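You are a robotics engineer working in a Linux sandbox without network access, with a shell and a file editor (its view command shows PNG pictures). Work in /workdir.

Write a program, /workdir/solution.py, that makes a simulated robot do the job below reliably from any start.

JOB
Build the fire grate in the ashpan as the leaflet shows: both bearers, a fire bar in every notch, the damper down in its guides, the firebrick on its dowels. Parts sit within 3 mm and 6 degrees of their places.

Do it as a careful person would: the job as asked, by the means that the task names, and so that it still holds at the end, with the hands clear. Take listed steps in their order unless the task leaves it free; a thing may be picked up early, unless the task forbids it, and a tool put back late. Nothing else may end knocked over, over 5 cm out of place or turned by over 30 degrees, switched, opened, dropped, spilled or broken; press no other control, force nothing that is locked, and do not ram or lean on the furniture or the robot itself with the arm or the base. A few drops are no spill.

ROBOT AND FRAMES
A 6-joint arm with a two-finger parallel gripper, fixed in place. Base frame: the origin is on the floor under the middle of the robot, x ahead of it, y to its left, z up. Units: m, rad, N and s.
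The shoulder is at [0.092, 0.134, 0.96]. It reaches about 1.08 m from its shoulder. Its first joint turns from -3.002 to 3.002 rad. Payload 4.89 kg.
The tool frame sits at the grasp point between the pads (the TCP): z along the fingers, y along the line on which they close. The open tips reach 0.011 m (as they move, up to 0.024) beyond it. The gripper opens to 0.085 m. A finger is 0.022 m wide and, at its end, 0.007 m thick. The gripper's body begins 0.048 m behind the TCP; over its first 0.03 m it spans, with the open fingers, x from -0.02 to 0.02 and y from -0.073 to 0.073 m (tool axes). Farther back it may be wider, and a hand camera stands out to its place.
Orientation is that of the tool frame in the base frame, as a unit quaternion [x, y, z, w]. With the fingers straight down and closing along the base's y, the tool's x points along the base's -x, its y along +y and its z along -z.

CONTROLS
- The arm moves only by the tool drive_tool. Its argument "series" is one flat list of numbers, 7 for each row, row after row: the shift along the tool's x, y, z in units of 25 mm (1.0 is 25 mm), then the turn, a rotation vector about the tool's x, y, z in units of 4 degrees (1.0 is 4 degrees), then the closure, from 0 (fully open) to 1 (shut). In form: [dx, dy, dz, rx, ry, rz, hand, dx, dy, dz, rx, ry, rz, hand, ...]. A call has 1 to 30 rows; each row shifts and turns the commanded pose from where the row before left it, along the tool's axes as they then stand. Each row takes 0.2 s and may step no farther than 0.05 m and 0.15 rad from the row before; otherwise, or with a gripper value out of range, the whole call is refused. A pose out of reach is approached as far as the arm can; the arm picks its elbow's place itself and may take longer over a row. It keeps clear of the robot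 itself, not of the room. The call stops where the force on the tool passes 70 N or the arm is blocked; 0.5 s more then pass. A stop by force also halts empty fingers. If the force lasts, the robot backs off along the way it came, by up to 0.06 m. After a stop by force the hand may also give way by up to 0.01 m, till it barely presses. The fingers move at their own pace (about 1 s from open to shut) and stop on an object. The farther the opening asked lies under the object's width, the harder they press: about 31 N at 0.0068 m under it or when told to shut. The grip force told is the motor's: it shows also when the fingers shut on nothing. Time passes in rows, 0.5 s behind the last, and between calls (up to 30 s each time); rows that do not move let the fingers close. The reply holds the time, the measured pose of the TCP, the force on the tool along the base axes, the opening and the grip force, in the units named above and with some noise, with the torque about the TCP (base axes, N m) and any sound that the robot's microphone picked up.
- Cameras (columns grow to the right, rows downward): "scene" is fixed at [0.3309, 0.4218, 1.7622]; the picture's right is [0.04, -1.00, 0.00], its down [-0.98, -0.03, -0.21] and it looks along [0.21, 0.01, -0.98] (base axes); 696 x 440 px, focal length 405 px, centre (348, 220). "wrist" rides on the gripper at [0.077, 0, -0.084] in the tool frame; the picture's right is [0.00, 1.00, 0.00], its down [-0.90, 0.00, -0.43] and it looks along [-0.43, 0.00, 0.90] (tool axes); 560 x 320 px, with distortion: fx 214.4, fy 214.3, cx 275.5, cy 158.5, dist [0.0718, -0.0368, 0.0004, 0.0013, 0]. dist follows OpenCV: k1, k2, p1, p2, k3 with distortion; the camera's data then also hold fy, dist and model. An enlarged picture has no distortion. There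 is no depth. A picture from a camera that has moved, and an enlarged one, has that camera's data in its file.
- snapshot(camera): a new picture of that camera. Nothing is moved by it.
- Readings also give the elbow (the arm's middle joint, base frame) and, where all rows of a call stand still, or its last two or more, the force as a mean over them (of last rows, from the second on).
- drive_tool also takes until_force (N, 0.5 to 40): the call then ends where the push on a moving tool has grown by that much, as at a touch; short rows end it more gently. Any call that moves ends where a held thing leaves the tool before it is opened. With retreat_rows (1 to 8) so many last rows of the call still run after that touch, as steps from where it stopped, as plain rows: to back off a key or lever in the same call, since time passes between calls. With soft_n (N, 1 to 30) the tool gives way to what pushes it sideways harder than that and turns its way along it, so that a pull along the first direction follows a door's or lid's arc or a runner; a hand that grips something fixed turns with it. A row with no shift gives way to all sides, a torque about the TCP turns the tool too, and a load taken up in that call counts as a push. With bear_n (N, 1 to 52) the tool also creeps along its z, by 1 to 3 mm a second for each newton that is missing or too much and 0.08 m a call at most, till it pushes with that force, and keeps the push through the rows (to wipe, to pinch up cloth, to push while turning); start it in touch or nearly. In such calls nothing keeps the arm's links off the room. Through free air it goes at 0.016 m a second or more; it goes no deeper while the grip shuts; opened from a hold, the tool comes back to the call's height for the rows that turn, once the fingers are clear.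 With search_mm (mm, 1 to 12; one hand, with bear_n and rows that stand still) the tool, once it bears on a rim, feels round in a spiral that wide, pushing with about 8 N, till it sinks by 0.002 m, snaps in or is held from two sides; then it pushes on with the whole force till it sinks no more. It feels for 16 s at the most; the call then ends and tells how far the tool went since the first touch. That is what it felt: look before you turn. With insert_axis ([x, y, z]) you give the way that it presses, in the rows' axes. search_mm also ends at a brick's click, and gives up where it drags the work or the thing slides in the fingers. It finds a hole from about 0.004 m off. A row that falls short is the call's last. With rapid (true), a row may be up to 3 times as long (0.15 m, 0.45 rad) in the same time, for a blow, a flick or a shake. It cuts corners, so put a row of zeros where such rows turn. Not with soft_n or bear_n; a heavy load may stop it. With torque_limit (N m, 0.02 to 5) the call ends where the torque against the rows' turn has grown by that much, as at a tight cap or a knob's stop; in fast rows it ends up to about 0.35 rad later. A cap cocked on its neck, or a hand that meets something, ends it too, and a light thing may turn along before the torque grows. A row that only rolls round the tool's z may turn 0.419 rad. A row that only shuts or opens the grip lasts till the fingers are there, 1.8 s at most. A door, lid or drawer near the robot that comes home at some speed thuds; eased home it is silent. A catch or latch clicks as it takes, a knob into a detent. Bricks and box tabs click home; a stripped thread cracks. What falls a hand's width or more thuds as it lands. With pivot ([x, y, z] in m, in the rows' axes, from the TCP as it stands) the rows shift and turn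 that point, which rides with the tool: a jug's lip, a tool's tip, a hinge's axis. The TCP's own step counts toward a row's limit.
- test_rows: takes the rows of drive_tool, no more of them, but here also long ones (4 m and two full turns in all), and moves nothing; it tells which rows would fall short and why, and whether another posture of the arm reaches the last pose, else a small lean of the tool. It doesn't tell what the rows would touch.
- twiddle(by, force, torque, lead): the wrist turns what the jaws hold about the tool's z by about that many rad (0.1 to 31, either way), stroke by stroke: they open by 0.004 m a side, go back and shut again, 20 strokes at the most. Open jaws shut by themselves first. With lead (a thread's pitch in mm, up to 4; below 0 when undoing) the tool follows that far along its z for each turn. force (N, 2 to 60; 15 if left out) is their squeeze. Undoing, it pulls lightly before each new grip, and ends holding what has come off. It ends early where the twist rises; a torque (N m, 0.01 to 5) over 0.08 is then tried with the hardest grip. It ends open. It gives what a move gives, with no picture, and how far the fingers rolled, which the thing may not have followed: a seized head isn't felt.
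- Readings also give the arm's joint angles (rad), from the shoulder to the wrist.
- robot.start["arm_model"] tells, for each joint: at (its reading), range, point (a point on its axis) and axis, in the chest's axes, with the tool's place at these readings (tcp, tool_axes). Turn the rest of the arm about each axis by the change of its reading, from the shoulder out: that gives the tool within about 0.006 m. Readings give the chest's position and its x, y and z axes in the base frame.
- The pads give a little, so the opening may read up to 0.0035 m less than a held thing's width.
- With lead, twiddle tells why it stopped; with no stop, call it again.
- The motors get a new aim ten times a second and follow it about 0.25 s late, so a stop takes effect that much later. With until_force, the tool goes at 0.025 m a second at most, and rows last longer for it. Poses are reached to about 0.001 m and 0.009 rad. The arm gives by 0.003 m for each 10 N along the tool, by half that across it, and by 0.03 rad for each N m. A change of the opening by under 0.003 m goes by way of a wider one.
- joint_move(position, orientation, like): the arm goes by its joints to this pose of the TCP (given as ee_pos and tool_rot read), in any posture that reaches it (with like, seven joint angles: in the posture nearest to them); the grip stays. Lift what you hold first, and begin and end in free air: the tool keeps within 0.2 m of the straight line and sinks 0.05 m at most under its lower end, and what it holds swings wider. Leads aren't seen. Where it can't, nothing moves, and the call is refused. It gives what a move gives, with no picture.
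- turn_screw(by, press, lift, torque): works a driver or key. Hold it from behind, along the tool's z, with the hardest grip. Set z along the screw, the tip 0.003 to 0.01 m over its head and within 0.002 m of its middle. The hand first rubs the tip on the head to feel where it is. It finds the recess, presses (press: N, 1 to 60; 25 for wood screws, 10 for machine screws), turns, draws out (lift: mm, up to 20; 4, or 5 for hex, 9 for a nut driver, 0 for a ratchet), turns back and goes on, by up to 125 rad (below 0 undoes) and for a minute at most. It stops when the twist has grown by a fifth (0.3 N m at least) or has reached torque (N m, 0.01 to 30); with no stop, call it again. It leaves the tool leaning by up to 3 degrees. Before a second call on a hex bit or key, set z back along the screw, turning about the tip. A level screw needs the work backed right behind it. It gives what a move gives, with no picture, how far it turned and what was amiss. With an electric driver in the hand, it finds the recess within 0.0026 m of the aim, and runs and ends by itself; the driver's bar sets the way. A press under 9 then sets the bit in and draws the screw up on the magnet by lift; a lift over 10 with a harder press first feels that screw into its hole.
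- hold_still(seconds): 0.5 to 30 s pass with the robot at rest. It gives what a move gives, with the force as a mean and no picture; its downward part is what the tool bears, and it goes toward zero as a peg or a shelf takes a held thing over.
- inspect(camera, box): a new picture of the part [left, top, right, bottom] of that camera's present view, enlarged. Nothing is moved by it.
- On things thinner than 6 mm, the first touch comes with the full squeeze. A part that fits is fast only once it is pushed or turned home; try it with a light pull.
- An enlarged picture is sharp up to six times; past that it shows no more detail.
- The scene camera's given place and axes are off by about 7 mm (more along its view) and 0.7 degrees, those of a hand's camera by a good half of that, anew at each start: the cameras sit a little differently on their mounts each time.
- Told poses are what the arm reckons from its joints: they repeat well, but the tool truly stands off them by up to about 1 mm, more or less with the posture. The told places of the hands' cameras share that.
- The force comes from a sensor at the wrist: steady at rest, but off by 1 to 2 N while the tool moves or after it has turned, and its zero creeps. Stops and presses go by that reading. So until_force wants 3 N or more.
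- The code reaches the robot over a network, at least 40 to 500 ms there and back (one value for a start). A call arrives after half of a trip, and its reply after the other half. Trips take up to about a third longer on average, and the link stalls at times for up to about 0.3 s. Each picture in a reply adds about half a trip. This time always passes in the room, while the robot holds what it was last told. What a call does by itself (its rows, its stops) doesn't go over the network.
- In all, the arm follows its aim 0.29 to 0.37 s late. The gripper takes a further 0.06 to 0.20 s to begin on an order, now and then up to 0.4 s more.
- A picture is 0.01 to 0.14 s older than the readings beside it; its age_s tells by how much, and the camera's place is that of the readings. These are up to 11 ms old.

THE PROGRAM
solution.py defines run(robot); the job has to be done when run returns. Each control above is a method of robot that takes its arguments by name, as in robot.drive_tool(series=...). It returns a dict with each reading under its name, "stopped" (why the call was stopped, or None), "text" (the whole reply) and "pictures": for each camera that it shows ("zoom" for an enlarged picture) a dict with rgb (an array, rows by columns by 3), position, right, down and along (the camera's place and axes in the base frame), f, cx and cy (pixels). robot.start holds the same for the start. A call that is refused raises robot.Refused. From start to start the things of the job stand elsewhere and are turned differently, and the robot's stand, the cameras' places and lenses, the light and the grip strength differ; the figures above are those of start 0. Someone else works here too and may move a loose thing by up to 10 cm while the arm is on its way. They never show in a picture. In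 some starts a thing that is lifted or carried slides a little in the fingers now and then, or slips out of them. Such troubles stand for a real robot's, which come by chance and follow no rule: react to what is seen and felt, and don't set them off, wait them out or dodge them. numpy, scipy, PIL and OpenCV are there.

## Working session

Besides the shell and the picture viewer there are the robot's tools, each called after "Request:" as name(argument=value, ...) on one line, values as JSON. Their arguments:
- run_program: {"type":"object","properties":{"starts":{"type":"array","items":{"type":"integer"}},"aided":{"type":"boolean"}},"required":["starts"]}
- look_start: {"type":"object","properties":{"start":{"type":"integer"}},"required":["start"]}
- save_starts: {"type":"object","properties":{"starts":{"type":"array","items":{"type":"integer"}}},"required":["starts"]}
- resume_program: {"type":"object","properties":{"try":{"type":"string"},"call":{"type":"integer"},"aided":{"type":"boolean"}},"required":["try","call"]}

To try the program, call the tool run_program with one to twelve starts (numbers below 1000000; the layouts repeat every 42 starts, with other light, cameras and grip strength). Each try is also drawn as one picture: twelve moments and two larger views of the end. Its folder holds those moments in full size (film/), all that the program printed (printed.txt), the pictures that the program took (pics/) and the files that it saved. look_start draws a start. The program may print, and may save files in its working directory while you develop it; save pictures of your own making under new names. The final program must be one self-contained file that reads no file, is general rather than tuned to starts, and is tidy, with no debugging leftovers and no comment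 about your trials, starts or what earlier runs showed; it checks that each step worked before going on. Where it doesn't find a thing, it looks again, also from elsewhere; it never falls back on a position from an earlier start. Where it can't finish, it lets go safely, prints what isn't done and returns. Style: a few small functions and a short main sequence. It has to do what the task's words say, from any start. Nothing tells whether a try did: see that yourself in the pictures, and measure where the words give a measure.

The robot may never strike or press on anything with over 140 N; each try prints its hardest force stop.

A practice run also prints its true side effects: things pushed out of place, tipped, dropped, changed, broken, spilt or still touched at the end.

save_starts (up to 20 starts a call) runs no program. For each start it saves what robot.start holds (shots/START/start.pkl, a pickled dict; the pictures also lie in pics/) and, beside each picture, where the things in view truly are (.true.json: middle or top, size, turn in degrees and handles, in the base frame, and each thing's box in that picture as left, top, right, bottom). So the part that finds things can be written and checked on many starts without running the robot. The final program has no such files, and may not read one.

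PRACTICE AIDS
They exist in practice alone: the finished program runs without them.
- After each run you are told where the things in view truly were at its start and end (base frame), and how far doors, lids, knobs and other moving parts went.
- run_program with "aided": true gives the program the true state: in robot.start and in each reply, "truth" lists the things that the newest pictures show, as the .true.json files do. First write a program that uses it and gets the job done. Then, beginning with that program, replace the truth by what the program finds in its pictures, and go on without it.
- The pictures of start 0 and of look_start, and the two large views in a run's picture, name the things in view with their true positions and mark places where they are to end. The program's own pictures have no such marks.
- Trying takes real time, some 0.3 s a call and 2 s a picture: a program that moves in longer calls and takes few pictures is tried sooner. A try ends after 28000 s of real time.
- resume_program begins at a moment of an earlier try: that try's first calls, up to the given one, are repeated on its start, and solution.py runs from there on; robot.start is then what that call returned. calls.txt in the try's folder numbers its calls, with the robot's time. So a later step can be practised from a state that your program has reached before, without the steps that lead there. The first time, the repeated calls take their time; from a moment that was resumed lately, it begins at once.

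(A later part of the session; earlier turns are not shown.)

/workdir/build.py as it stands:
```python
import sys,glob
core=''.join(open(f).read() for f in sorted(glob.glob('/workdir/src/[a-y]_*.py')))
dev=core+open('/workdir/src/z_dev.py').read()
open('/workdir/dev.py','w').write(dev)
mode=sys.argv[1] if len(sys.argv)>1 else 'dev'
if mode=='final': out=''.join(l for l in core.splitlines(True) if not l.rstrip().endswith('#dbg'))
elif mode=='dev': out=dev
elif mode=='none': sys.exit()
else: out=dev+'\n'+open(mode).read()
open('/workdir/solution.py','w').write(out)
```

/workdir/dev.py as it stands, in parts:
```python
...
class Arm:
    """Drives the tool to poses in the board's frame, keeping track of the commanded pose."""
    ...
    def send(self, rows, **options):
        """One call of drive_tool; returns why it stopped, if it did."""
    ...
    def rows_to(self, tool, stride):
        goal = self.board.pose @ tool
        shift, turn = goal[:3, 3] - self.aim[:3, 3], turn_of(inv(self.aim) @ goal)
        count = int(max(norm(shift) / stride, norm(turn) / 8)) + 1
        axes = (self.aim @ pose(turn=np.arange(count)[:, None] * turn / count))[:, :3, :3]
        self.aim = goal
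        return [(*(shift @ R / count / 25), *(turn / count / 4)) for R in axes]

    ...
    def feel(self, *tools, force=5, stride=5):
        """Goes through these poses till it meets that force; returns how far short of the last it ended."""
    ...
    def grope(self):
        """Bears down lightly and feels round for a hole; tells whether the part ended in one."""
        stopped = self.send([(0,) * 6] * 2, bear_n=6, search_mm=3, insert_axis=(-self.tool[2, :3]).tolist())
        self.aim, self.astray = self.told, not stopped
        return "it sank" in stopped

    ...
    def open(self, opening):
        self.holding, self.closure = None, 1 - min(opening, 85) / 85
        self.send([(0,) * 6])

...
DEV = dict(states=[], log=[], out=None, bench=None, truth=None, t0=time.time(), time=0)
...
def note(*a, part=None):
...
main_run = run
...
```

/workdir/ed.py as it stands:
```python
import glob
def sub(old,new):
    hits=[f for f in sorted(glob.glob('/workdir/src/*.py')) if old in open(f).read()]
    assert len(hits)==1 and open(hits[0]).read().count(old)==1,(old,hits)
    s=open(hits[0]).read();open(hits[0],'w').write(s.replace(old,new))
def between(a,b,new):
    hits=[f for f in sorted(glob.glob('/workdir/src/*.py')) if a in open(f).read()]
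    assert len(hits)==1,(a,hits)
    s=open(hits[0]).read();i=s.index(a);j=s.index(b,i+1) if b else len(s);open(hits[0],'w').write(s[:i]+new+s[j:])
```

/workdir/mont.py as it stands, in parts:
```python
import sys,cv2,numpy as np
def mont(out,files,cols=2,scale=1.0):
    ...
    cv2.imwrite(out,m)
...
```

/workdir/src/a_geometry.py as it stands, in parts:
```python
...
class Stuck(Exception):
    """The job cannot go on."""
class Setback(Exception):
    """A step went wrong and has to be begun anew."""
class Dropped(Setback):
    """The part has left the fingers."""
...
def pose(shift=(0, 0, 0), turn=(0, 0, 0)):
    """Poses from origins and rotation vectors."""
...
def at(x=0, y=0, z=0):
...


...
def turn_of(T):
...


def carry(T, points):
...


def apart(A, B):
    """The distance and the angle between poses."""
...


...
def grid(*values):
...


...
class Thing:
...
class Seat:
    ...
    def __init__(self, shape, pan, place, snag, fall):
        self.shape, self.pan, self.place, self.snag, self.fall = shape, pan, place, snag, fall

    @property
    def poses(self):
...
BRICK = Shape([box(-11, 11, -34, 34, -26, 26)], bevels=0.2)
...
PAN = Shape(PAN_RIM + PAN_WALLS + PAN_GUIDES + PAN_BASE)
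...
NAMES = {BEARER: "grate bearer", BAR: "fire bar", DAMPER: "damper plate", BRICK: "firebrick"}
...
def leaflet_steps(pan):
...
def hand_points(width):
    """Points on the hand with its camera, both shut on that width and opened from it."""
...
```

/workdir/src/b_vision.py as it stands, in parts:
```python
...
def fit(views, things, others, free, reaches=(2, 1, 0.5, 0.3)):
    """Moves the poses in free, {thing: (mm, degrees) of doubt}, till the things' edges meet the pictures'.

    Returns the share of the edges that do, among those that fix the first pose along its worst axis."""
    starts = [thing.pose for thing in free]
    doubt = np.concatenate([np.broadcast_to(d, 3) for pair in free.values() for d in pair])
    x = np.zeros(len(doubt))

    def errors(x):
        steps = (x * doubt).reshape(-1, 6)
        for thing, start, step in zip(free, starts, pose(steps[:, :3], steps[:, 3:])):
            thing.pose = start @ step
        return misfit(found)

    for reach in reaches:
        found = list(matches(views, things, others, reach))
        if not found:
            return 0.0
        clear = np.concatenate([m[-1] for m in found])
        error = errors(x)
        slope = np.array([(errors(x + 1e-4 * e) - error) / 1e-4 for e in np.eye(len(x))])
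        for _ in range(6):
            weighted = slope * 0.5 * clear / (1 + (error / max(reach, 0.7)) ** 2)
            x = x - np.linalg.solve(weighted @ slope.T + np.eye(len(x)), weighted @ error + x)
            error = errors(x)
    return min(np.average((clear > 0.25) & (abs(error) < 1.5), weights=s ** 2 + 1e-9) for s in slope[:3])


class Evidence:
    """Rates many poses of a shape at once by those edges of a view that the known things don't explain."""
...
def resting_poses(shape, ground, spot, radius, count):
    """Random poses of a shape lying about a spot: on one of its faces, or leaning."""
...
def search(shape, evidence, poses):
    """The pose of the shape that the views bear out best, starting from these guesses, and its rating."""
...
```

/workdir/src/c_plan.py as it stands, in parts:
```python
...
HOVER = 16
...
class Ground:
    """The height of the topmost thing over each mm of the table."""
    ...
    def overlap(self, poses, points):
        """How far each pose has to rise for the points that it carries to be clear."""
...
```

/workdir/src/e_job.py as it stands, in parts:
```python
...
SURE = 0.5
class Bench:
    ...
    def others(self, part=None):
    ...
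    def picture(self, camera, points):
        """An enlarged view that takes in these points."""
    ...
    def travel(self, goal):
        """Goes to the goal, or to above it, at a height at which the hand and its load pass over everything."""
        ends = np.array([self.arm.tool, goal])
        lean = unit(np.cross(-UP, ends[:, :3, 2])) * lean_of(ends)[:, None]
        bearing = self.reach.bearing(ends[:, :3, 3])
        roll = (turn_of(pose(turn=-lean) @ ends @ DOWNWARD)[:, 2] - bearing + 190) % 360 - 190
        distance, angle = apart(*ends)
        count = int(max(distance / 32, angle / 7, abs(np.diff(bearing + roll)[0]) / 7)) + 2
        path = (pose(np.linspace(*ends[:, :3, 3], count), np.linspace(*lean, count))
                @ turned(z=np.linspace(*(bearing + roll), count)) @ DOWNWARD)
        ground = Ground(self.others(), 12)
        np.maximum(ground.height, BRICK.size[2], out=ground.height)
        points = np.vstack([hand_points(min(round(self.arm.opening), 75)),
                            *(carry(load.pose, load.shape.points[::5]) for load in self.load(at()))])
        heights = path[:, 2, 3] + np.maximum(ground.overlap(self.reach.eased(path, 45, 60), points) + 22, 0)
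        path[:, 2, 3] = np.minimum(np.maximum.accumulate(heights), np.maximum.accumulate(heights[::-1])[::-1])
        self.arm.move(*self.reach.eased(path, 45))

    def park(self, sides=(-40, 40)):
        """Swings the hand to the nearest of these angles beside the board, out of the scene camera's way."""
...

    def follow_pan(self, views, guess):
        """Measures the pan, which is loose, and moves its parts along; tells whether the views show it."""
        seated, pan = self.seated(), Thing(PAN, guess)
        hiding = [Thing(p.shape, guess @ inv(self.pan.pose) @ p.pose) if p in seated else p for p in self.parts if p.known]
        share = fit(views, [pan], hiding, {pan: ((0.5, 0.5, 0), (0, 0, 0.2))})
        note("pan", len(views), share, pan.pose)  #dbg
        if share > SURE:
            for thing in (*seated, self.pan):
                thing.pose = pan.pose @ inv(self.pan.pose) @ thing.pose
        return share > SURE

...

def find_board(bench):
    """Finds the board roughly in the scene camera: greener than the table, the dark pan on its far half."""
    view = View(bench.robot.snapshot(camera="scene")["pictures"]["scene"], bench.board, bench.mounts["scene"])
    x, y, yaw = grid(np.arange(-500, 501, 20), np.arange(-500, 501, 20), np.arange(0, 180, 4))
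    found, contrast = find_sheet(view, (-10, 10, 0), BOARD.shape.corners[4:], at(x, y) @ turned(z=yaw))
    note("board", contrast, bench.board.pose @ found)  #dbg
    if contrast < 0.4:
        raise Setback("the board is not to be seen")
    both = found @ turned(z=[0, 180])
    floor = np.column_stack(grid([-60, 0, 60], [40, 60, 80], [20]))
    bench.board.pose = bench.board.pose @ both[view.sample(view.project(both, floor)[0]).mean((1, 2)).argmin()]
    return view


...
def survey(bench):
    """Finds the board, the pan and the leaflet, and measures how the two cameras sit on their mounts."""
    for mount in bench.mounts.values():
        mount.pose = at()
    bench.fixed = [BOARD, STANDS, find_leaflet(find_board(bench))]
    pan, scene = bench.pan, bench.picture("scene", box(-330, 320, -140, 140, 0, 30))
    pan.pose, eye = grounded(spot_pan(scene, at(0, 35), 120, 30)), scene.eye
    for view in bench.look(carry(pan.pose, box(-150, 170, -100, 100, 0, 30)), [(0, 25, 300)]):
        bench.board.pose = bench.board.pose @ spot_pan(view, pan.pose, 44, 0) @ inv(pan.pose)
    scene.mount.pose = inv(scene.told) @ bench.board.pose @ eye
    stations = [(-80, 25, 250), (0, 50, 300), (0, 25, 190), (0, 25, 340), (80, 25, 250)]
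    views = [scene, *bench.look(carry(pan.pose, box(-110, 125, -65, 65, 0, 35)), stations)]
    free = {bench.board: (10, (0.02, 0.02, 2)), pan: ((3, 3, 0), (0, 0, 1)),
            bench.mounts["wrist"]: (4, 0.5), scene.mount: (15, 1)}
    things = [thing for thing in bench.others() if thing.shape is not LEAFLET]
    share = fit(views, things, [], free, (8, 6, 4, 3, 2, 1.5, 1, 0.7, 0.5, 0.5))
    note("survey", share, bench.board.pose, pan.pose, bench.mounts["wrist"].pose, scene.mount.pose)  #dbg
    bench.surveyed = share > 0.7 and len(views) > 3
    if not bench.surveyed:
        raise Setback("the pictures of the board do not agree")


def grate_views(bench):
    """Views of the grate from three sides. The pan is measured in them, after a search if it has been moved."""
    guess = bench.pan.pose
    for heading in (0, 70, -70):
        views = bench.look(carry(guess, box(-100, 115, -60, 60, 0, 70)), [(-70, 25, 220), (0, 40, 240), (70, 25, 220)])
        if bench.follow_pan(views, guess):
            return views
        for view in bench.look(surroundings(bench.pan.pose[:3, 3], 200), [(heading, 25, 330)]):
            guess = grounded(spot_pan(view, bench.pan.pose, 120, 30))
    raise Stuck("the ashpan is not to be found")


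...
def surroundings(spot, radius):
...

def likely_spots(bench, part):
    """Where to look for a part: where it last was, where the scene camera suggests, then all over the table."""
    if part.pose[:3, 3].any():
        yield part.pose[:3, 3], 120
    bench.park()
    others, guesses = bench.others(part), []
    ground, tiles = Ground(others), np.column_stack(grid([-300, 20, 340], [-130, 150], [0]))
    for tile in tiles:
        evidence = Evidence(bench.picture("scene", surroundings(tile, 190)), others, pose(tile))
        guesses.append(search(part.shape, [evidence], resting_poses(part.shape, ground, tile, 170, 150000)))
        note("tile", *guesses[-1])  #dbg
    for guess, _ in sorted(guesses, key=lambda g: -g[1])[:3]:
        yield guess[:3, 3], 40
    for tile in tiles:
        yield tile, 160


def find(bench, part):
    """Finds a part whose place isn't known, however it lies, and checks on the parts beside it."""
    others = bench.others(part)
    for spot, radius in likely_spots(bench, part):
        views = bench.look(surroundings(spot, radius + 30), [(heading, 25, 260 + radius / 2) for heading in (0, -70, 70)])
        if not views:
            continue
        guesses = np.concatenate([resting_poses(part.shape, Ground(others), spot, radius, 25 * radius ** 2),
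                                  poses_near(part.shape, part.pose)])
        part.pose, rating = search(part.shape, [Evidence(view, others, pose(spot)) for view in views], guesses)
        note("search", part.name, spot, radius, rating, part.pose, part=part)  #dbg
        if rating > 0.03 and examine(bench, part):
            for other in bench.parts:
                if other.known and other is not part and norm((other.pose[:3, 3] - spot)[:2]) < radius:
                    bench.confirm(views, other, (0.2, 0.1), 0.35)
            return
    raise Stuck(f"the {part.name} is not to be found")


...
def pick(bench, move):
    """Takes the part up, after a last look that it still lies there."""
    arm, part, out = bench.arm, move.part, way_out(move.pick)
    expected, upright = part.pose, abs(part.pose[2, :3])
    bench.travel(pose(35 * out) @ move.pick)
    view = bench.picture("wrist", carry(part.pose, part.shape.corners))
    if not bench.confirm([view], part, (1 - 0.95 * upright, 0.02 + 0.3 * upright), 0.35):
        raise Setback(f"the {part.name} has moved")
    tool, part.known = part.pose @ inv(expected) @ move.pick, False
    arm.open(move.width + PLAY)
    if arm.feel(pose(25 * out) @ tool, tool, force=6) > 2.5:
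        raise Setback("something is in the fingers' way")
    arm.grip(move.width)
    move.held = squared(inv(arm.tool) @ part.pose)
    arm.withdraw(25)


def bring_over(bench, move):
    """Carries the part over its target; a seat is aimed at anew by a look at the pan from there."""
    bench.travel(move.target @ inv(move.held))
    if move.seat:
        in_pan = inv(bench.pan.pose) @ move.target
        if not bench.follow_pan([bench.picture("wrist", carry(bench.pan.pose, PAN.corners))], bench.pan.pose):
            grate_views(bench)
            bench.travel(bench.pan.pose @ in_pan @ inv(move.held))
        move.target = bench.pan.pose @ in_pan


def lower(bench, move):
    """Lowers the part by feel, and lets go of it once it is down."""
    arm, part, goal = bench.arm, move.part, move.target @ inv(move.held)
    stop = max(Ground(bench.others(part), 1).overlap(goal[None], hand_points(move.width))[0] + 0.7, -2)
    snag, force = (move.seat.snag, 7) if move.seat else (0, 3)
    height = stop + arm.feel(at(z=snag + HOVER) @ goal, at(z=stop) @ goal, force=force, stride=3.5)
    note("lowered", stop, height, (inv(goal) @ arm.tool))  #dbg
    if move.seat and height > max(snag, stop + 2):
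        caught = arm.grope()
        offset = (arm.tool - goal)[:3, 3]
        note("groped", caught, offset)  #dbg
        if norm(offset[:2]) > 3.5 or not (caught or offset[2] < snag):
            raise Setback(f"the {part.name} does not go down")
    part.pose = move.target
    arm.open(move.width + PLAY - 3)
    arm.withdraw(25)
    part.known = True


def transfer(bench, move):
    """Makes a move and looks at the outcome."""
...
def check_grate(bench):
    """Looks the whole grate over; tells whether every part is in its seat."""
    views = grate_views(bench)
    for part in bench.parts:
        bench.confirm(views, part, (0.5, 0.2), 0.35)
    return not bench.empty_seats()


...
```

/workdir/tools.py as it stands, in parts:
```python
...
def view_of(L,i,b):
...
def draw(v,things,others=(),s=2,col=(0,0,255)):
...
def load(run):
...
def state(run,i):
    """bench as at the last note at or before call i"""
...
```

```bash
cd /workdir && cat > stats.py <<'E'
import sys,glob,re
for d in sorted(glob.glob(f'runs/{sys.argv[1]}_start*')):
    res={}
    for l in open(d+'/dbg.txt'):
        m=re.search(r'\] (confirm [a-z ]+ \d|pan \d|survey|board|leaflet) (-?[\d.]+)',l)
        if m: res.setdefault(m[1].replace('confirm ','').replace('grate ','').replace('fire ','').replace(' plate',''),[]).append(float(m[2]))
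    print(d[5:],'; '.join('%s %.2f'%(k,min(v)) for k,v in res.items()))
    for l in open(d+'/dbg.txt'):
        if re.search('groped|STOP|REACH|STUCK|SETBACK',l): print('     ',l.strip()[:200])
E
python3 stats.py 019; grep -n -B1 -A4 "SETBACK" runs/019_start18/dbg.txt | cut -c1-200 | head -30; tail -32 runs/019_start16/dbg.txt | head -21 | cut -c1-220
```

```text
019_start14 board 0.90; leaflet 0.72; survey 0.81; firebrick 3 0.76; bearer 1 0.59; pan 1 0.78; pan 3 0.77; bearer 3 0.78; bar 1 0.58; bar 3 0.82; damper 1 0.85; damper 3 0.82; firebrick 1 0.75
      [804/582 #214] STOP stopped in row 2: it sank and bears again, or is held from two sides; the commanded pose is now the measured one
      [804/582 #214] groped True [ 0.21 -1.38  0.93]
019_start16 board 0.91; leaflet 0.67; survey 0.79; firebrick 3 0.59; bearer 1 0.66; pan 1 0.63; pan 3 0.80; bearer 3 0.79; bar 1 0.93; bar 3 0.81; damper 1 0.71; damper 3 0.87; firebrick 1 0.53
      [442/220 #78] STOP stopped in row 2: it sank and bears again, or is held from two sides; the commanded pose is now the measured one
      [442/220 #78] groped True [ 0.46 -1.78 16.06]
      [793/510 #215] groped False [ 0.41 -1.24  6.53]
      [796/511 #216] SETBACK the firebrick does not go down
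      [852/558 #236] STOP stopped in row 2: it sank and bears again, or is held from two sides; the commanded pose is now the measured one
      [852/558 #236] groped True [1.42 0.21 5.75]
019_start18 board 0.83; leaflet 0.76; survey 0.89; firebrick 3 0.04; bearer 1 0.70; pan 1 0.76; pan 3 0.83; bearer 3 0.81; bar 1 0.08; bar 3 0.74; damper 1 0.86; damper 3 0.88; firebrick 1 0.41
      [655/400 #147] SETBACK the fire bar has moved
      [751/480 #179] SETBACK the fire bar has moved
      [880/594 #228] SETBACK the fire bar has moved
019_start2 board 0.93; leaflet 0.67; survey 0.91; firebrick 3 0.72; bearer 1 0.77; pan 1 0.84; pan 3 0.81; bearer 3 0.78; bar 1 0.79; bar 3 0.87; damper 1 0.74; damper 3 0.92; firebrick 1 0.66
019_start21 board 0.79; leaflet 0.68; survey 0.86; firebrick 3 0.89; bearer 1 0.69; pan 1 0.76; pan 3 0.83; bearer 3 0.79; bar 1 0.79; bar 3 0.89; damper 1 0.83; damper 3 0.93; firebrick 1 0.43
019_start22 board 0.90; leaflet 0.64; survey 0.84; firebrick 3 0.83; bearer 1 0.76; pan 1 0.71; pan 3 0.86; bearer 3 0.81; bar 1 0.79; bar 3 0.87; damper 1 0.80; damper 3 0.93; firebrick 1 0.78
019_start27 board 0.88; leaflet 0.71; survey 0.87; firebrick 3 0.96; bearer 1 0.65; pan 1 0.76; pan 3 0.79; bearer 3 0.77; bar 1 0.58; bar 3 0.77; damper 1 0.89; damper 3 0.92; firebrick 1 0.94
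019_start7 board 0.94; leaflet 0.68; survey 0.91; firebrick 3 0.75; bearer 1 0.69; pan 1 0.85; pan 3 0.88; bearer 3 0.82; bar 1 0.58; bar 3 0.86; damper 1 0.77; damper 3 0.91; firebrick 1 0.83
50-[654/398 #146] confirm fire bar 1 0.098 <-245.6 -39.5 14.0|-0.0 -0.0 -0.0> TRUE-est [0.1 1.1 1. ] yaw 0.0 tilt 0/0
51:[655/400 #147] SETBACK the fire bar has moved
52-[678/410 #153] search fire bar [-245.57  -39.53   14.  ] 120 0.147 <-244.7 -38.9 15.6|3.4 -0.6 -0.3> TRUE-est [-0.8  0.5 -0.7] yaw 0.0 tilt 0/3
53-[701/430 #159] examine fire bar 3 0.245 <-245.0 -38.4 13.5|2.3 0.3 0.2> TRUE-est [-0.5  0.   1.5] yaw 0.0 tilt 0/2
54-[701/430 #159] confirm fire bar 3 0.975 <-244.8 -38.7 13.8|1.2 -0.1 0.0> TRUE-est [-0.7  0.3  1.2] yaw 0.0 tilt 0/1
55-[702/430 #159] confirm fire bar 3 0.904 <-245.0 -79.3 14.3|-0.0 -0.0 -0.0> TRUE-est [-0.6  1.3  0.7] yaw 0.0 tilt 0/0
--
64-[750/478 #178] confirm fire bar 1 0.311 <-245.4 120.5 14.0|-0.0 -0.0 0.0> TRUE-est [0.4 2.3 1. ] yaw 0.0 tilt 0/0
65:[751/480 #179] SETBACK the fire bar has moved
66-[777/489 #185] search fire bar [-245.38  120.49   14.  ] 120 0.164 <-244.3 121.7 14.0|2.3 1.8 0.4> TRUE-est [-0.7  1.1  1.1] yaw 0.0 tilt 0/3
67-[800/513 #191] examine fire bar 3 0.233 <-244.7 121.5 14.0|1.5 0.1 0.1> TRUE-est [-0.2  1.3  1. ] yaw 0.0 tilt 0/2
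68-[801/513 #191] confirm fire bar 3 0.900 <-244.4 121.3 14.4|1.3 0.0 0.1> TRUE-est [-0.6  1.5  0.7] yaw 0.0 tilt 0/1
69-[802/513 #191] PLAN fire bar 6.724 7 1.314 0.012 <0.0 0.0 29.4|-0.0 -180.0 0.0> <0.1 9.1 41.6|0.0 0.0 0.0>
--
82-[879/592 #227] confirm fire bar 1 0.078 <-245.4 -119.3 14.2|-0.0 -0.0 0.0> TRUE-est [-0.3  1.7  0.8] yaw 0.0 tilt 0/0
83:[880/594 #228] SETBACK the fire bar has moved
84-[898/603 #234] search fire bar [-245.44 -119.35   14.19] 120 0.129 <-244.7 -119.0 15.5|2.3 0.5 0.3> TRUE-est [-1.   1.4 -0.5] yaw 0.0 tilt 0/2
85-[916/622 #240] examine fire bar 3 0.227 <-245.0 -118.6 14.0|2.5 0.1 0.1> TRUE-est [-0.8  1.   1. ] yaw 0.0 tilt 0/3
86-[916/622 #240] confirm fire bar 3 0.969 <-244.9 -118.8 14.0|1.5 0.0 0.1> TRUE-est [-0.9  1.2  0.9] yaw 0.0 tilt 0/1
87-[918/622 #240] PLAN fire bar 6.749 7 1.455 0.037 <-0.0 0.0 29.4|-0.0 -180.0 0.0> <-0.0 -3.7 41.6|0.0 0.0 0.0>
[710/457 #197] lowered 0.255 0.410 <-0.4 -0.4 -0.4|-0.1 -0.1 -0.1>
[724/470 #205] pan 3 0.878 <0.2 35.2 0.0|0.0 0.0 -0.0>
[725/470 #205] confirm damper plate 3 0.872 <-90.2 34.9 35.8|-0.0 0.0 -0.1> TRUE-est [0.3 0.2 0.4] yaw 0.0 tilt 0/0
[728/470 #205] PLAN firebrick 2.810 68 0.262 0.389 <0.0 0.0 4.8|-180.0 0.0 -0.6> <100.5 35.1 55.0|0.0 0.0 180.0>
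[734/477 #207] confirm firebrick 1 0.534 <250.4 -146.5 25.4|0.5 0.5 -159.8> TRUE-est [ 0.7 -0.6  1. ] yaw 20.0 tilt 0/0
[748/489 #213] pan 1 0.715 <-0.1 35.8 0.0|0.0 0.0 -0.1>
[752/492 #214] lowered -2 11.929 <-0.5 0.0 -11.9|0.1 -0.2 -0.2>
[793/510 #215] groped False [ 0.41 -1.24  6.53]
[796/511 #216] SETBACK the firebrick does not go down
[796/511 #216] PLAN firebrick 0 68 0.262 0.435 <0.6 0.0 4.8|180.0 0.0 0.1> <250.4 -146.5 25.4|0.5 0.5 -159.8>
[805/519 #218] lowered -2 6.104 <-0.8 1.0 -6.1|0.1 -0.1 0.2>
[817/532 #226] confirm firebrick 3 0.604 <250.7 -144.9 25.4|0.5 0.5 -160.0> TRUE-est [1.  0.  0.9] yaw 20.0 tilt 0/1
[820/532 #226] PLAN firebrick 2.816 68 0.293 0.418 <-0.0 0.0 4.8|180.0 -0.0 0.7> <100.2 35.6 55.0|0.0 0.0 179.9>
[826/539 #228] confirm firebrick 1 0.574 <250.7 -144.6 25.4|0.5 0.5 -159.9> TRUE-est [ 1.  -0.3  0.9] yaw 20.0 tilt 0/1
[838/550 #234] pan 1 0.631 <-1.2 35.5 0.0|0.0 0.0 -0.2>
[842/553 #235] lowered -2 13.036 <0.5 -0.0 -13.0|-0.0 -0.0 0.2>
[852/558 #236] STOP stopped in row 2: it sank and bears again, or is held from two sides; the commanded pose is now the measured one
[852/558 #236] groped True [1.42 0.21 5.75]
[864/570 #244] pan 3 0.819 <0.2 35.1 0.0|0.0 0.0 -0.2>
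[864/570 #244] confirm firebrick 3 0.813 <100.4 35.3 55.4|0.1 0.1 179.7> TRUE-est [0.6 0.  0.9] yaw 0.0 tilt 0/0
[873/579 #250] pan 3 0.799 <0.0 35.3 0.0|0.0 0.0 -0.2>
```

```bash
cd /workdir && head -50 runs/019_start18/dbg.txt | cut -c1-170 | grep -v PLAN; cat > t.py <<'E'
from tools import *
run='019_start18';ims=[]
for n in (146,178,227):
    L,b,a=state(run,n);v=view_of(L,n,b);p=min(b.parts,key=lambda p:apart(p.pose,a[4])[0]);ims.append(draw(v,[p],b.others(p),2))
mont('o/a.png',ims[:2],1)
E
python3 t.py
```

```text
[4/3 #2] board 0.834 <635.4 378.7 749.0|0.0 0.0 135.0>
[5/3 #2] leaflet 0.761 <-4.2 343.2 0.0|0.0 0.0 2.0>
[79/41 #15] survey 0.889 <646.2 391.2 748.0|-0.0 0.0 -44.8> <0.1 35.1 0.0|0.0 0.0 0.0> <-2.3 -1.1 8.3|-0.0 -0.3 -0.2> <-4.3 3.4 -2.0|0.8 0.2 -0.3>
[98/49 #17] tile <-427.3 -229.2 0.1|6.5 -12.2 -118.3> 0.218
[119/49 #18] tile <-70.9 -230.8 5.2|79.3 -77.1 61.9> 0.166
[144/49 #19] tile <478.0 -231.6 1.4|-85.9 -148.1 21.3> 0.220
[168/49 #20] tile <-240.5 74.9 61.1|107.1 -132.7 -30.1> 0.022
[193/49 #21] tile <58.0 138.5 24.3|0.8 1.2 -154.3> 0.203
[214/49 #22] tile <201.1 -6.6 60.3|-165.6 -50.3 -27.0> -0.019
[262/96 #28] search firebrick [ 477.96 -231.55    1.43] 40 0.032 <479.9 -218.3 7.7|20.1 -25.0 87.3> TRUE-est [-421.5  357.8   19.4] yaw 25.0 tilt 0/29
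[309/116 #34] examine firebrick 3 0.056 <455.4 -220.2 -14.2|-111.3 111.2 27.8> TRUE-est [-397.   359.7   41.2] yaw 25.0 tilt 0/152
[309/116 #34] confirm firebrick 3 0.038 <454.9 -220.2 -13.7|22.0 21.6 -88.1> TRUE-est [-396.4  359.7   40.7] yaw 25.0 tilt 0/28
[347/141 #41] search firebrick [-427.35 -229.21    0.08] 40 0.047 <-477.9 -215.0 10.4|17.7 -22.4 87.3> TRUE-est [536.3 354.5  16.6] yaw 25.0 tilt 0/26
[376/161 #47] examine firebrick 3 0.022 <-476.6 -217.1 4.4|28.6 -27.1 86.8> TRUE-est [535.1 356.6  22.6] yaw 25.0 tilt 0/36
[376/161 #47] confirm firebrick 3 0.125 <-476.4 -217.0 4.7|28.6 -27.5 86.5> TRUE-est [534.9 356.5  22.3] yaw 25.0 tilt 0/36
[408/183 #53] search firebrick [ 58.05 138.48  24.26] 40 0.209 <58.3 138.0 24.8|-175.4 -39.5 0.1> TRUE-est [0.1 1.5 2.2] yaw 25.0 tilt 0/180
[437/204 #59] examine firebrick 3 0.200 <58.1 137.9 24.9|-175.7 -39.0 -0.3> TRUE-est [0.3 1.6 2.2] yaw 25.0 tilt 0/180
[437/204 #59] confirm firebrick 3 0.922 <58.2 138.0 24.9|-0.1 -0.5 25.0> TRUE-est [0.3 1.4 2.2] yaw 25.0 tilt 0/0
[452/220 #61] confirm grate bearer 1 0.704 <179.8 19.4 16.5|-0.0 0.0 -0.0> TRUE-est [-0.1  0.9  0.5] yaw 0.0 tilt 0/0
[467/231 #67] pan 1 0.938 <0.1 35.3 0.0|0.0 0.0 0.1>
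[474/236 #68] lowered -2 0.298 <-0.3 0.7 -0.3|-0.1 0.0 0.2>
[488/250 #76] pan 3 0.876 <0.2 35.0 0.0|0.0 0.0 0.0>
[488/250 #76] confirm grate bearer 3 0.885 <-49.7 35.8 30.9|0.0 0.1 0.1> TRUE-est [-0.3  1.6  1.1] yaw 0.0 tilt 0/0
[496/257 #78] confirm grate bearer 1 0.706 <229.7 19.7 16.5|0.0 0.0 0.0> TRUE-est [0.2 1.2 0.5] yaw 0.0 tilt 0/0
[510/268 #84] pan 1 0.934 <0.1 35.2 0.0|0.0 0.0 -0.0>
[517/273 #85] lowered -2 0.399 <-0.1 0.7 -0.4|0.0 0.2 0.2>
[529/287 #93] pan 3 0.882 <0.1 35.1 0.0|0.0 0.0 0.0>
[529/287 #93] confirm grate bearer 3 0.831 <50.4 35.2 31.2|0.0 -0.1 -0.1> TRUE-est [-0.8  1.   0.8] yaw 0.0 tilt 0/0
[535/292 #95] confirm fire bar 1 0.772 <-245.5 40.8 14.0|-0.0 -0.0 0.0> TRUE-est [0.3 1.4 1. ] yaw 0.0 tilt 0/0
[548/304 #101] pan 1 0.854 <-0.5 35.3 0.0|0.0 0.0 0.0>
[553/309 #102] lowered -2 -0.015 <1.0 -0.0 0.0|0.1 -0.1 0.2>
[566/321 #110] pan 3 0.876 <0.1 35.1 0.0|0.0 0.0 0.0>
[566/321 #110] confirm fire bar 3 0.750 <-0.5 34.4 41.6|0.1 -0.0 0.0> TRUE-est [-0.1  1.3  1.4] yaw 0.0 tilt 0/0
[576/329 #112] confirm fire bar 1 1.000 <-245.4 0.8 14.0|-0.0 -0.0 0.0> TRUE-est [0.1 1.8 1. ] yaw 0.0 tilt 0/0
[589/341 #118] pan 1 0.842 <-0.4 35.0 0.0|0.0 0.0 -0.0>
[593/344 #119] lowered 9.785 9.905 <0.8 0.1 -9.9|0.2 -0.0 -0.0>
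[611/356 #127] pan 3 0.878 <0.1 35.1 0.0|0.0 0.0 0.0>
[611/356 #127] confirm fire bar 3 0.942 <-0.4 47.7 41.4|-0.0 -0.0 -0.1> TRUE-est [-0.2  0.8  1.6] yaw 0.0 tilt 0/0
[619/365 #129] confirm fire bar 1 0.576 <-244.9 80.6 14.0|-0.0 -0.0 0.0> TRUE-est [-0.2  1.2  1. ] yaw 0.0 tilt 0/0
[631/376 #135] pan 1 0.893 <-0.6 34.9 0.0|0.0 0.0 0.0>
[634/379 #136] lowered 9.576 9.173 <1.0 0.2 -9.2|0.1 0.1 0.0>
[647/391 #144] pan 3 0.873 <0.2 35.1 0.0|0.0 0.0 0.0>
[647/391 #144] confirm fire bar 3 0.941 <0.3 21.9 41.9|0.1 -0.0 0.1> TRUE-est [-0.2  1.8  1.1] yaw 0.0 tilt 0/0
[654/398 #146] confirm fire bar 1 0.098 <-245.6 -39.5 14.0|-0.0 -0.0 -0.0> TRUE-est [0.1 1.1 1. ] yaw 0.0 tilt 0/0
```

View /workdir/o/a.png

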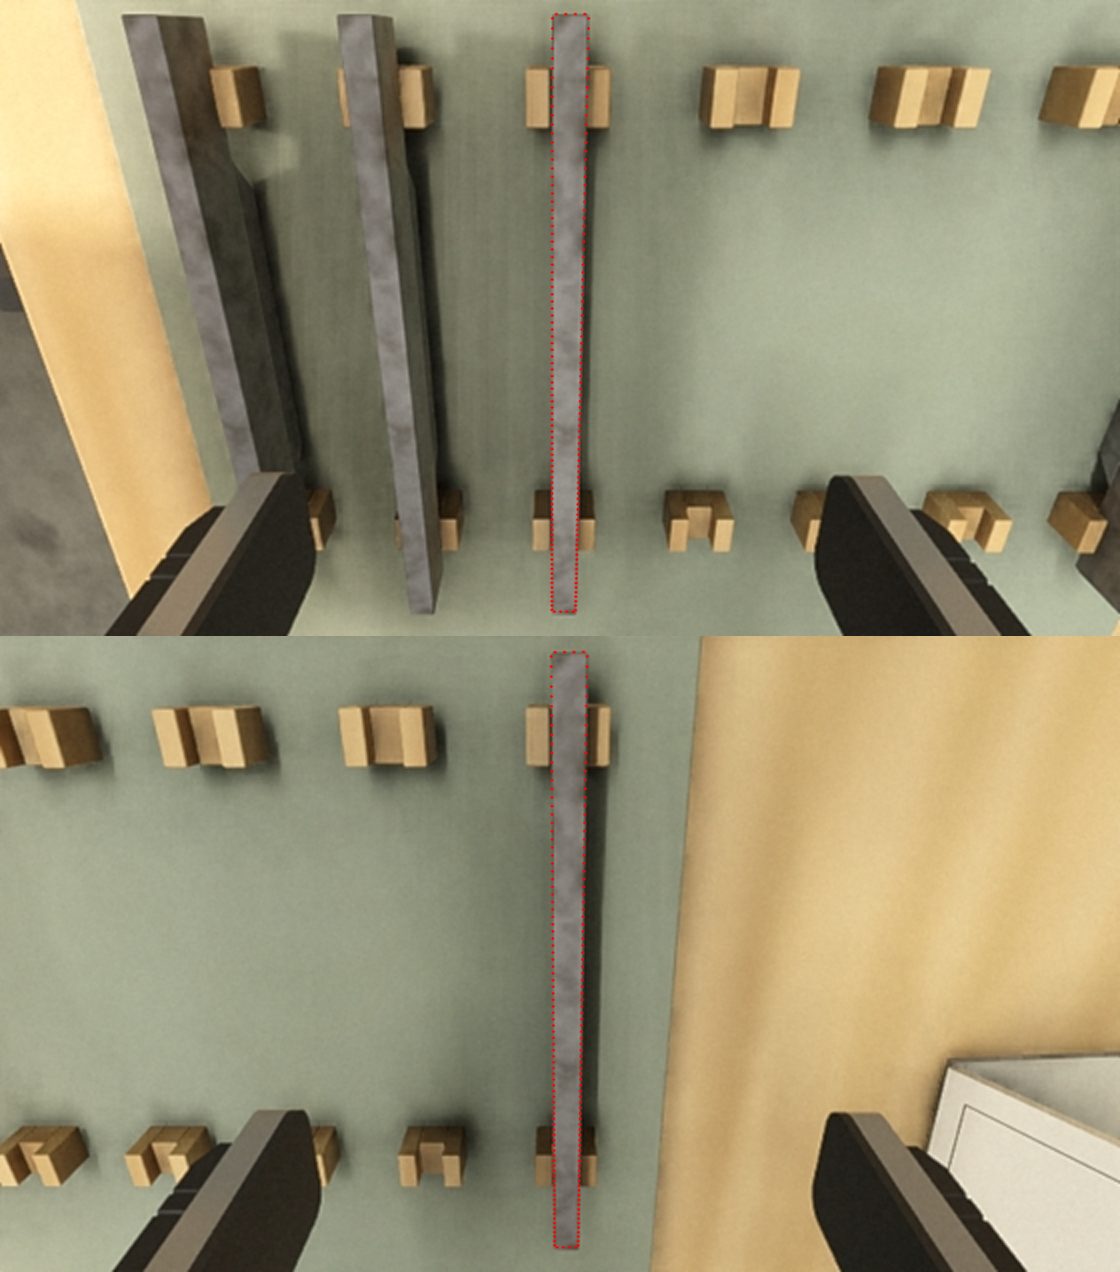

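```bash
cd /workdir && cat > t.py <<'E'
from tools import *
import glob
res={}
for d in sorted(glob.glob('runs/019_*')):
    S=pickle.load(open(d+'/states.pkl','rb'));last=None
    for n,a,st in S:
        if a[0]=='PLAN': name=a[1]+str(a[3])
        if a[0]=='survey': last=a[3]
        if a[0]=='pan':
            T=inv(last)@a[3];res.setdefault((name,a[1]),[]).append([T[0,3],T[1,3],turn_of(T)[2]])
            if a[1]>1: last=a[3]
        if a[0]=='confirm' and a[2]==3 and a[4][2,3]>30 and S[-1][0]!=n:
            seats=np.concatenate([s.poses for s in leaflet_steps(Thing(PAN,st[5]))]);k=apart(seats,a[4])[0].argmin()
            res.setdefault(('seat '+a[1],0),[]).append((a[4]-seats[k])[:3,3])
for k,v in sorted(res.items()): v=np.array(v);print(k,len(v),'mean',v.mean(0),'sd',v.std(0),'max',abs(v).max(0))
E
python3 t.py; grep -h -A4 "PLAN firebrick" runs/019_*/dbg.txt | grep lowered | cut -c1-100; cat > t2.py <<'E'
from tools import *
import glob,sys
dev.DEV['out']=open('/dev/null','w')
for run in sys.argv[1:]:
    S=pickle.load(open(f'runs/{run}/states.pkl','rb'))
    true=[a[4] for n,a,st in S if a[0]=='confirm' and a[1]=='firebrick' and a[3]>.5][0];out=[]
    tiles=np.column_stack(grid([-300, 20, 340], [-130, 150], [0]))
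    for (n,a,st),tile in zip([s for s in S if s[1][0]=='tile'],tiles):
        L,b,_=state(run,n);v=view_of(L,n,b);oth=b.others(b.brick);ev=Evidence(v,oth,pose(tile));g=Ground(oth)
        for sub in np.column_stack(grid([-80,80],[-70,70],[0])):
            T,r=search(BRICK,[ev],resting_poses(BRICK,g,tile+sub,85,37000));t=Thing(BRICK,T);s=fit([v],[t],oth,{t:(1,.5)},(1,.5))
            out.append((r*s,r,s,apart(T,true)[0]<25,T[:2,3].round()))
    out.sort(key=lambda x:-x[1]);print(run,true[:3,3].round(),' '.join('%s%.2f*%.2f'%('T' if o[3] else '',o[1],o[2]) for o in out[:9]),flush=True)
E
(python3 t2.py 019_start18 019_start2 019_start7 019_start14 > o/1.txt &  python3 t2.py 019_start16 019_start21 019_start22 019_start27 > o/2.txt; wait); cat o/1.txt o/2.txt
```

```text
('damper plate8', 1) 8 mean [0.02 0.09 0.03] sd [0.21 0.22 0.03] max [0.32 0.43 0.09]
('damper plate8', 3) 8 mean [ 0.05 -0.04  0.02] sd [0.05 0.1  0.02] max [0.11 0.15 0.04]
('fire bar7', 1) 56 mean [-0.12 -0.1  -0.01] sd [0.25 0.18 0.03] max [0.66 0.54 0.1 ]
('fire bar7', 3) 56 mean [-0.01 -0.01 -0.  ] sd [0.11 0.11 0.02] max [0.24 0.3  0.04]
('firebrick22', 1) 4 mean [-0.1  -0.05 -0.03] sd [0.19 0.05 0.03] max [0.34 0.12 0.07]
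('firebrick22', 3) 8 mean [0.06 0.03 0.  ] sd [0.12 0.12 0.01] max [0.3  0.25 0.03]
('firebrick68', 1) 5 mean [-0.36  0.07 -0.04] sd [0.53 0.34 0.08] max [1.34 0.56 0.19]
('firebrick68', 3) 8 mean [-0.02  0.03 -0.02] sd [0.1  0.07 0.04] max [0.18 0.16 0.12]
('grate bearer6', 1) 16 mean [ 0.05 -0.01  0.01] sd [0.14 0.16 0.02] max [0.32 0.33 0.05]
('grate bearer6', 3) 16 mean [ 0.01 -0.02 -0.  ] sd [0.08 0.1  0.01] max [0.19 0.21 0.02]
('seat damper plate', 0) 8 mean [ 0.1   0.22 -0.08] sd [0.24 0.44 0.34] max [0.54 0.7  0.71]
('seat fire bar', 0) 56 mean [ 0.04 -0.26  0.04] sd [0.47 0.5  0.37] max [1.04 1.16 0.88]
('seat firebrick', 0) 8 mean [ 0.14 -0.02  0.28] sd [0.21 0.25 0.22] max [0.38 0.48 0.54]
('seat grate bearer', 0) 16 mean [-0.02  0.24 -0.15] sd [0.23 0.5  0.29] max [0.49 0.87 0.6 ]
[793/576 #213] lowered 0.545 6.829 <-1.0 -0.6 -6.8|0.0 0.2 -0.1>
[752/492 #214] lowered -2 11.929 <-0.5 0.0 -11.9|0.1 -0.2 -0.2>
[805/519 #218] lowered -2 6.104 <-0.8 1.0 -6.1|0.1 -0.1 0.2>
[842/553 #235] lowered -2 13.036 <0.5 -0.0 -13.0|-0.0 -0.0 0.2>
[1002/715 #283] lowered -2 0.343 <-0.2 -0.2 -0.3|-0.0 0.0 0.0>
[787/553 #213] lowered -2 -0.332 <-0.5 0.3 0.3|-0.1 -0.0 0.0>
[743/535 #212] lowered -2 -1.071 <0.1 -0.5 1.2|0.1 -0.1 -0.2>
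[785/574 #229] lowered -1.591 1.267 <-2.4 -0.5 0.3|-0.0 -0.4 0.1>
[760/522 #213] lowered -2 0.040 <-0.3 -0.0 -0.0|-0.5 0.1 0.1>
[738/492 #213] lowered -2 0.026 <-0.4 -0.5 -0.0|0.0 -0.1 0.2>
[798/593 #213] lowered 0.149 0.283 <-0.1 -0.3 -0.3|-0.0 -0.1 -0.3>
019_start18 [ 58. 138.  25.] 0.22*0.03 0.22*0.36 T0.20*0.94 T0.20*0.94 0.17*0.05 0.11*0.12 0.10*0.06 0.10*0.18 0.09*0.44
019_start2 [  65. -137.   25.] T0.26*0.91 T0.26*0.88 0.16*0.05 0.11*0.14 0.11*0.14 0.10*0.06 0.10*0.00 0.07*0.41 0.05*0.14
019_start7 [383.  47.  15.] T0.22*0.95 0.20*0.59 0.20*0.57 0.19*0.44 0.18*0.54 T0.18*0.62 0.16*0.63 0.14*0.49 0.04*0.06
019_start14 [305. 139.  26.] T0.22*0.82 T0.22*0.80 T0.18*0.61 T0.18*0.27 0.17*0.15 0.16*0.50 0.16*0.09 0.15*0.20 0.15*0.23
019_start16 [ 250. -147.   25.] T0.27*1.00 T0.27*1.00 0.17*0.56 0.16*0.17 0.15*0.00 0.15*0.32 0.15*0.21 0.12*0.03 0.05*0.09
019_start21 [354. 180.   1.] T0.34*0.94 T0.30*0.45 T0.24*0.64 0.18*0.89 0.16*0.54 0.16*0.12 0.15*0.00 0.13*0.52 0.13*0.39
019_start22 [ 248. -163.   23.] T0.23*0.95 0.17*0.12 T0.12*0.69 0.12*0.03 0.11*0.09 0.11*0.12 0.10*0.21 0.06*0.00 0.06*0.61
019_start27 [283. -18.  25.] T0.25*0.88 T0.23*0.65 0.17*0.54 0.16*0.42 0.16*0.18 0.15*0.28 0.12*0.23 0.11*0.47 0.11*0.50
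```

```bash
cd /workdir && cat > e1.py <<'E'
from ed import *
sub('''    Returns the share of the edges that do, among those that fix the first pose along its worst axis."""''',
'''    Returns, for each axis of the first pose, the share that do among the edges that fix it along that axis."""''')
sub('''    return min(np.average((clear > 0.25) & (abs(error) < 1.5), weights=s ** 2 + 1e-9) for s in slope[:3])''',
'''    return [np.average((clear > 0.25) & (abs(error) < 1.5), weights=s ** 2 + 1e-9) for s in slope[:3]]''')
sub('''        if not found:
            return 0.0''','''        if not found:
            return [0.0]''')
sub('''        ground = Ground(self.others(), 12)
        np.maximum(ground.height, BRICK.size[2], out=ground.height)
''','''        ground = Ground(self.others(), 12)
        if not self.arm.holding:
            ground.height = np.maximum(ground.height, BRICK.size.max())
''')
between('    def follow_pan(','def find_board','''    def see_pan(self, views, guess):
        """The pan's pose, if the views show it at about that guess."""
        pan, seated, shift = Thing(PAN, guess), self.seated(), guess @ inv(self.pan.pose)
        hiding = [Thing(p.shape, shift @ p.pose) if p in seated else p for p in self.parts if p.known]
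        shares = fit(views, [pan], hiding, {pan: ((0.5, 0.5, 0), (0, 0, 0.2))})
        note("pan", len(views), min(shares), pan.pose)  #dbg
        return pan.pose if min(shares) > SURE else None

    def confirm(self, views, part, doubt=(2, 0.2), judge=min):
        """Measures a part in these views; it stays known only if it is where it was thought to be."""
        expected = part.pose
        shares = fit(views, [part], self.others(part), {part: doubt})
        part.known = judge(shares) > SURE and apart(part.pose, expected)[0] < 4
        note("confirm", part.name, len(views), judge(shares), part.pose, np.array(shares), part=part)  #dbg
        return part.known


''')
sub('''    share = fit(views, things, [], free, (8, 6, 4, 3, 2, 1.5, 1, 0.7, 0.5, 0.5))''','''    share = min(fit(views, things, [], free, (8, 6, 4, 3, 2, 1.5, 1, 0.7, 0.5, 0.5)))''')
sub('share > 0.7 and len(views) > 3','share > 0.65 and len(views) > 3')
sub('''    """Views of the grate from three sides. The pan is measured in them, after a search if it has been moved."""''',
'''    """Views of the grate from three sides. The pan is loose, so it is measured anew, and sought if it is gone."""''')
sub('''        if bench.follow_pan(views, guess):
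            return views
''','''        seen = bench.see_pan(views, guess)
        if seen is not None:
            for thing in (*bench.seated(), bench.pan):
                thing.pose = seen @ inv(bench.pan.pose) @ thing.pose
            return views
''')
between('def likely_spots','def find(','''def scan(bench, part, tile, radius):
    """The scene camera's best guess at a part within a square of the table, and how good it is."""
    others, shape = bench.others(part), part.shape
    view = bench.picture("scene", surroundings(tile, radius + shape.size.max() / 2))
    guesses = resting_poses(shape, Ground(others), tile, radius, 6 * radius ** 2)
    place, rating = search(shape, [Evidence(view, others, pose(tile))], guesses)
    guess = Thing(shape, place)
    note("tile", place, rating)  #dbg
    return rating * min(fit([view], [guess], others, {guess: (1, 0.5)}, (1, 0.5))), place[:3, 3]


def likely_spots(bench, part):
    """Where to look for a part: where it last was, where the scene camera suggests, then all over the table."""
    if part.pose[:3, 3].any():
        yield part.pose[:3, 3], 110
    bench.park()
    tiles = np.column_stack(grid(np.arange(-400, 401, 200), [-170, 30, 230], [0]))
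    ratings, spots = zip(*(scan(bench, part, tile, 105) for tile in tiles))
    order = np.argsort(ratings)[::-1]
    note("ranking", np.array(ratings)[order])  #dbg
    yield from [(spots[k], 40) for k in order[:3]] + [(tiles[k], 110) for k in order]


''')
sub('bench.confirm(views, other, (0.2, 0.1), 0.35)','bench.confirm(views, other, (0.2, 0.1), np.median)')
sub('0.02 + 0.3 * upright), 0.35)','0.02 + 0.3 * upright), np.median)')
sub('(0.5, 0.2), 0.35)','(0.5, 0.2), np.median)')
between('def bring_over','    part.pose = move.target\n','''def bring_over(bench, move):
    """Carries the part over its target; over a seat it looks that the pan is still there."""
    pan = bench.pan.pose
    bench.travel(move.target @ inv(move.held))
    if move.seat and bench.see_pan([bench.picture("wrist", carry(pan, PAN.corners))], pan) is None:
        grate_views(bench)
        move.target = bench.pan.pose @ inv(pan) @ move.target
        bench.travel(move.target @ inv(move.held))


def settle(arm, seat, goal, height):
    """Feels for the seat with a part that stopped high. One that has slid down in the fingers stops high
    though it is home, so at a second try a part that cannot sink further is left for the camera to judge."""
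    caught = arm.grope()
    offset = (arm.tool - goal)[:3, 3]
    note("groped", caught, offset)  #dbg
    again, seat.resisted = seat.resisted, True
    if norm(offset[:2]) > 3.5 or not (caught or offset[2] < height - 3 or again):
        raise Setback(f"the {NAMES[seat.shape]} does not go down")


def lower(bench, move):
    """Lowers the part by feel, and lets go of it once it is down."""
    arm, part, goal = bench.arm, move.part, move.target @ inv(move.held)
    stop = max(Ground(bench.others(part), 1).overlap(goal[None], hand_points(move.width))[0] + 0.7, -2)
    snag, force = (move.seat.snag, 7) if move.seat else (0, 3)
    height = stop + arm.feel(at(z=snag + HOVER) @ goal, at(z=stop) @ goal, force=force, stride=3.5)
    note("lowered", stop, height, (inv(goal) @ arm.tool))  #dbg
    if move.seat and height > max(snag, stop + 2):
        settle(arm, move.seat, goal, height)
''')
sub('''        self.shape, self.pan, self.place, self.snag, self.fall = shape, pan, place, snag, fall
''','''        self.shape, self.pan, self.place, self.snag, self.fall = shape, pan, place, snag, fall
        self.resisted = False
''')
E
python3 e1.py; cat > x_drop.py <<'E'

# practice only: lets parts fall on the way
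GROUPS = [(0, 1), (2, 3), (5, 8), (9, 10)]
def test_run(robot):
    seed = int(abs(robot.start['pictures']['scene']['position'][0]) * 1e4) + SALT
    rng = np.random.default_rng(seed); todo = set(PICK(rng)); print('drops', todo)
    plain = Arm.move
    def move(self, *tools, **k):
        b = DEV['bench']
        if self.holding and b.move.seat and b.seats.index(b.move.seat) in todo:
            todo.remove(b.seats.index(b.move.seat))
            n = int(rng.uniform(0.1, 1) * len(tools)) + 1
            rows = [row for tool in tools[:n + 2] for row in self.rows_to(tool, 35)]
            for i in range(0, len(rows) - 2, 30): self.send(rows[:-2][i:i + 30])
            w, self.holding = self.holding, None
            self.closure = 1 - min(w + 8, 85) / 85
            self.send(rows[-2:] + [(0,) * 6] * 2); self.aim = self.told
            note('TESTDROP', n, len(tools))
            raise Dropped('test drop of ' + b.move.part.name)
        plain(self, *tools, **k)
    Arm.move = move
    full = next_move
    def nm(bench, seat):
        if not todo and bench.seats.index(seat) > last: raise Stuck('test done')
        return full(bench, seat)
    last = max(todo); globals()['next_move'] = nm
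    main_run(robot)
SALT = 0
PICK = lambda rng: GROUPS[rng.integers(4)]
E
python3 build.py x_drop.py; python3 - <<'E'
import pickle,numpy as np
for s in range(30):
    d=pickle.load(open(f'/workdir/shots/{s}/start.pkl','rb'));print(s,np.random.default_rng(int(abs(d['pictures']['scene']['position'][0])*1e4)).integers(4),end='; ')
E
```

```text
0 2; 1 3; 2 3; 3 1; 4 0; 5 3; 6 3; 7 1; 8 1; 9 1; 10 1; 11 2; 12 0; 13 1; 14 1; 15 0; 16 3; 17 0; 18 2; 19 1; 20 1; 21 3; 22 2; 23 3; 24 3; 25 3; 26 2; 27 1; 28 2; 29 2; 
```

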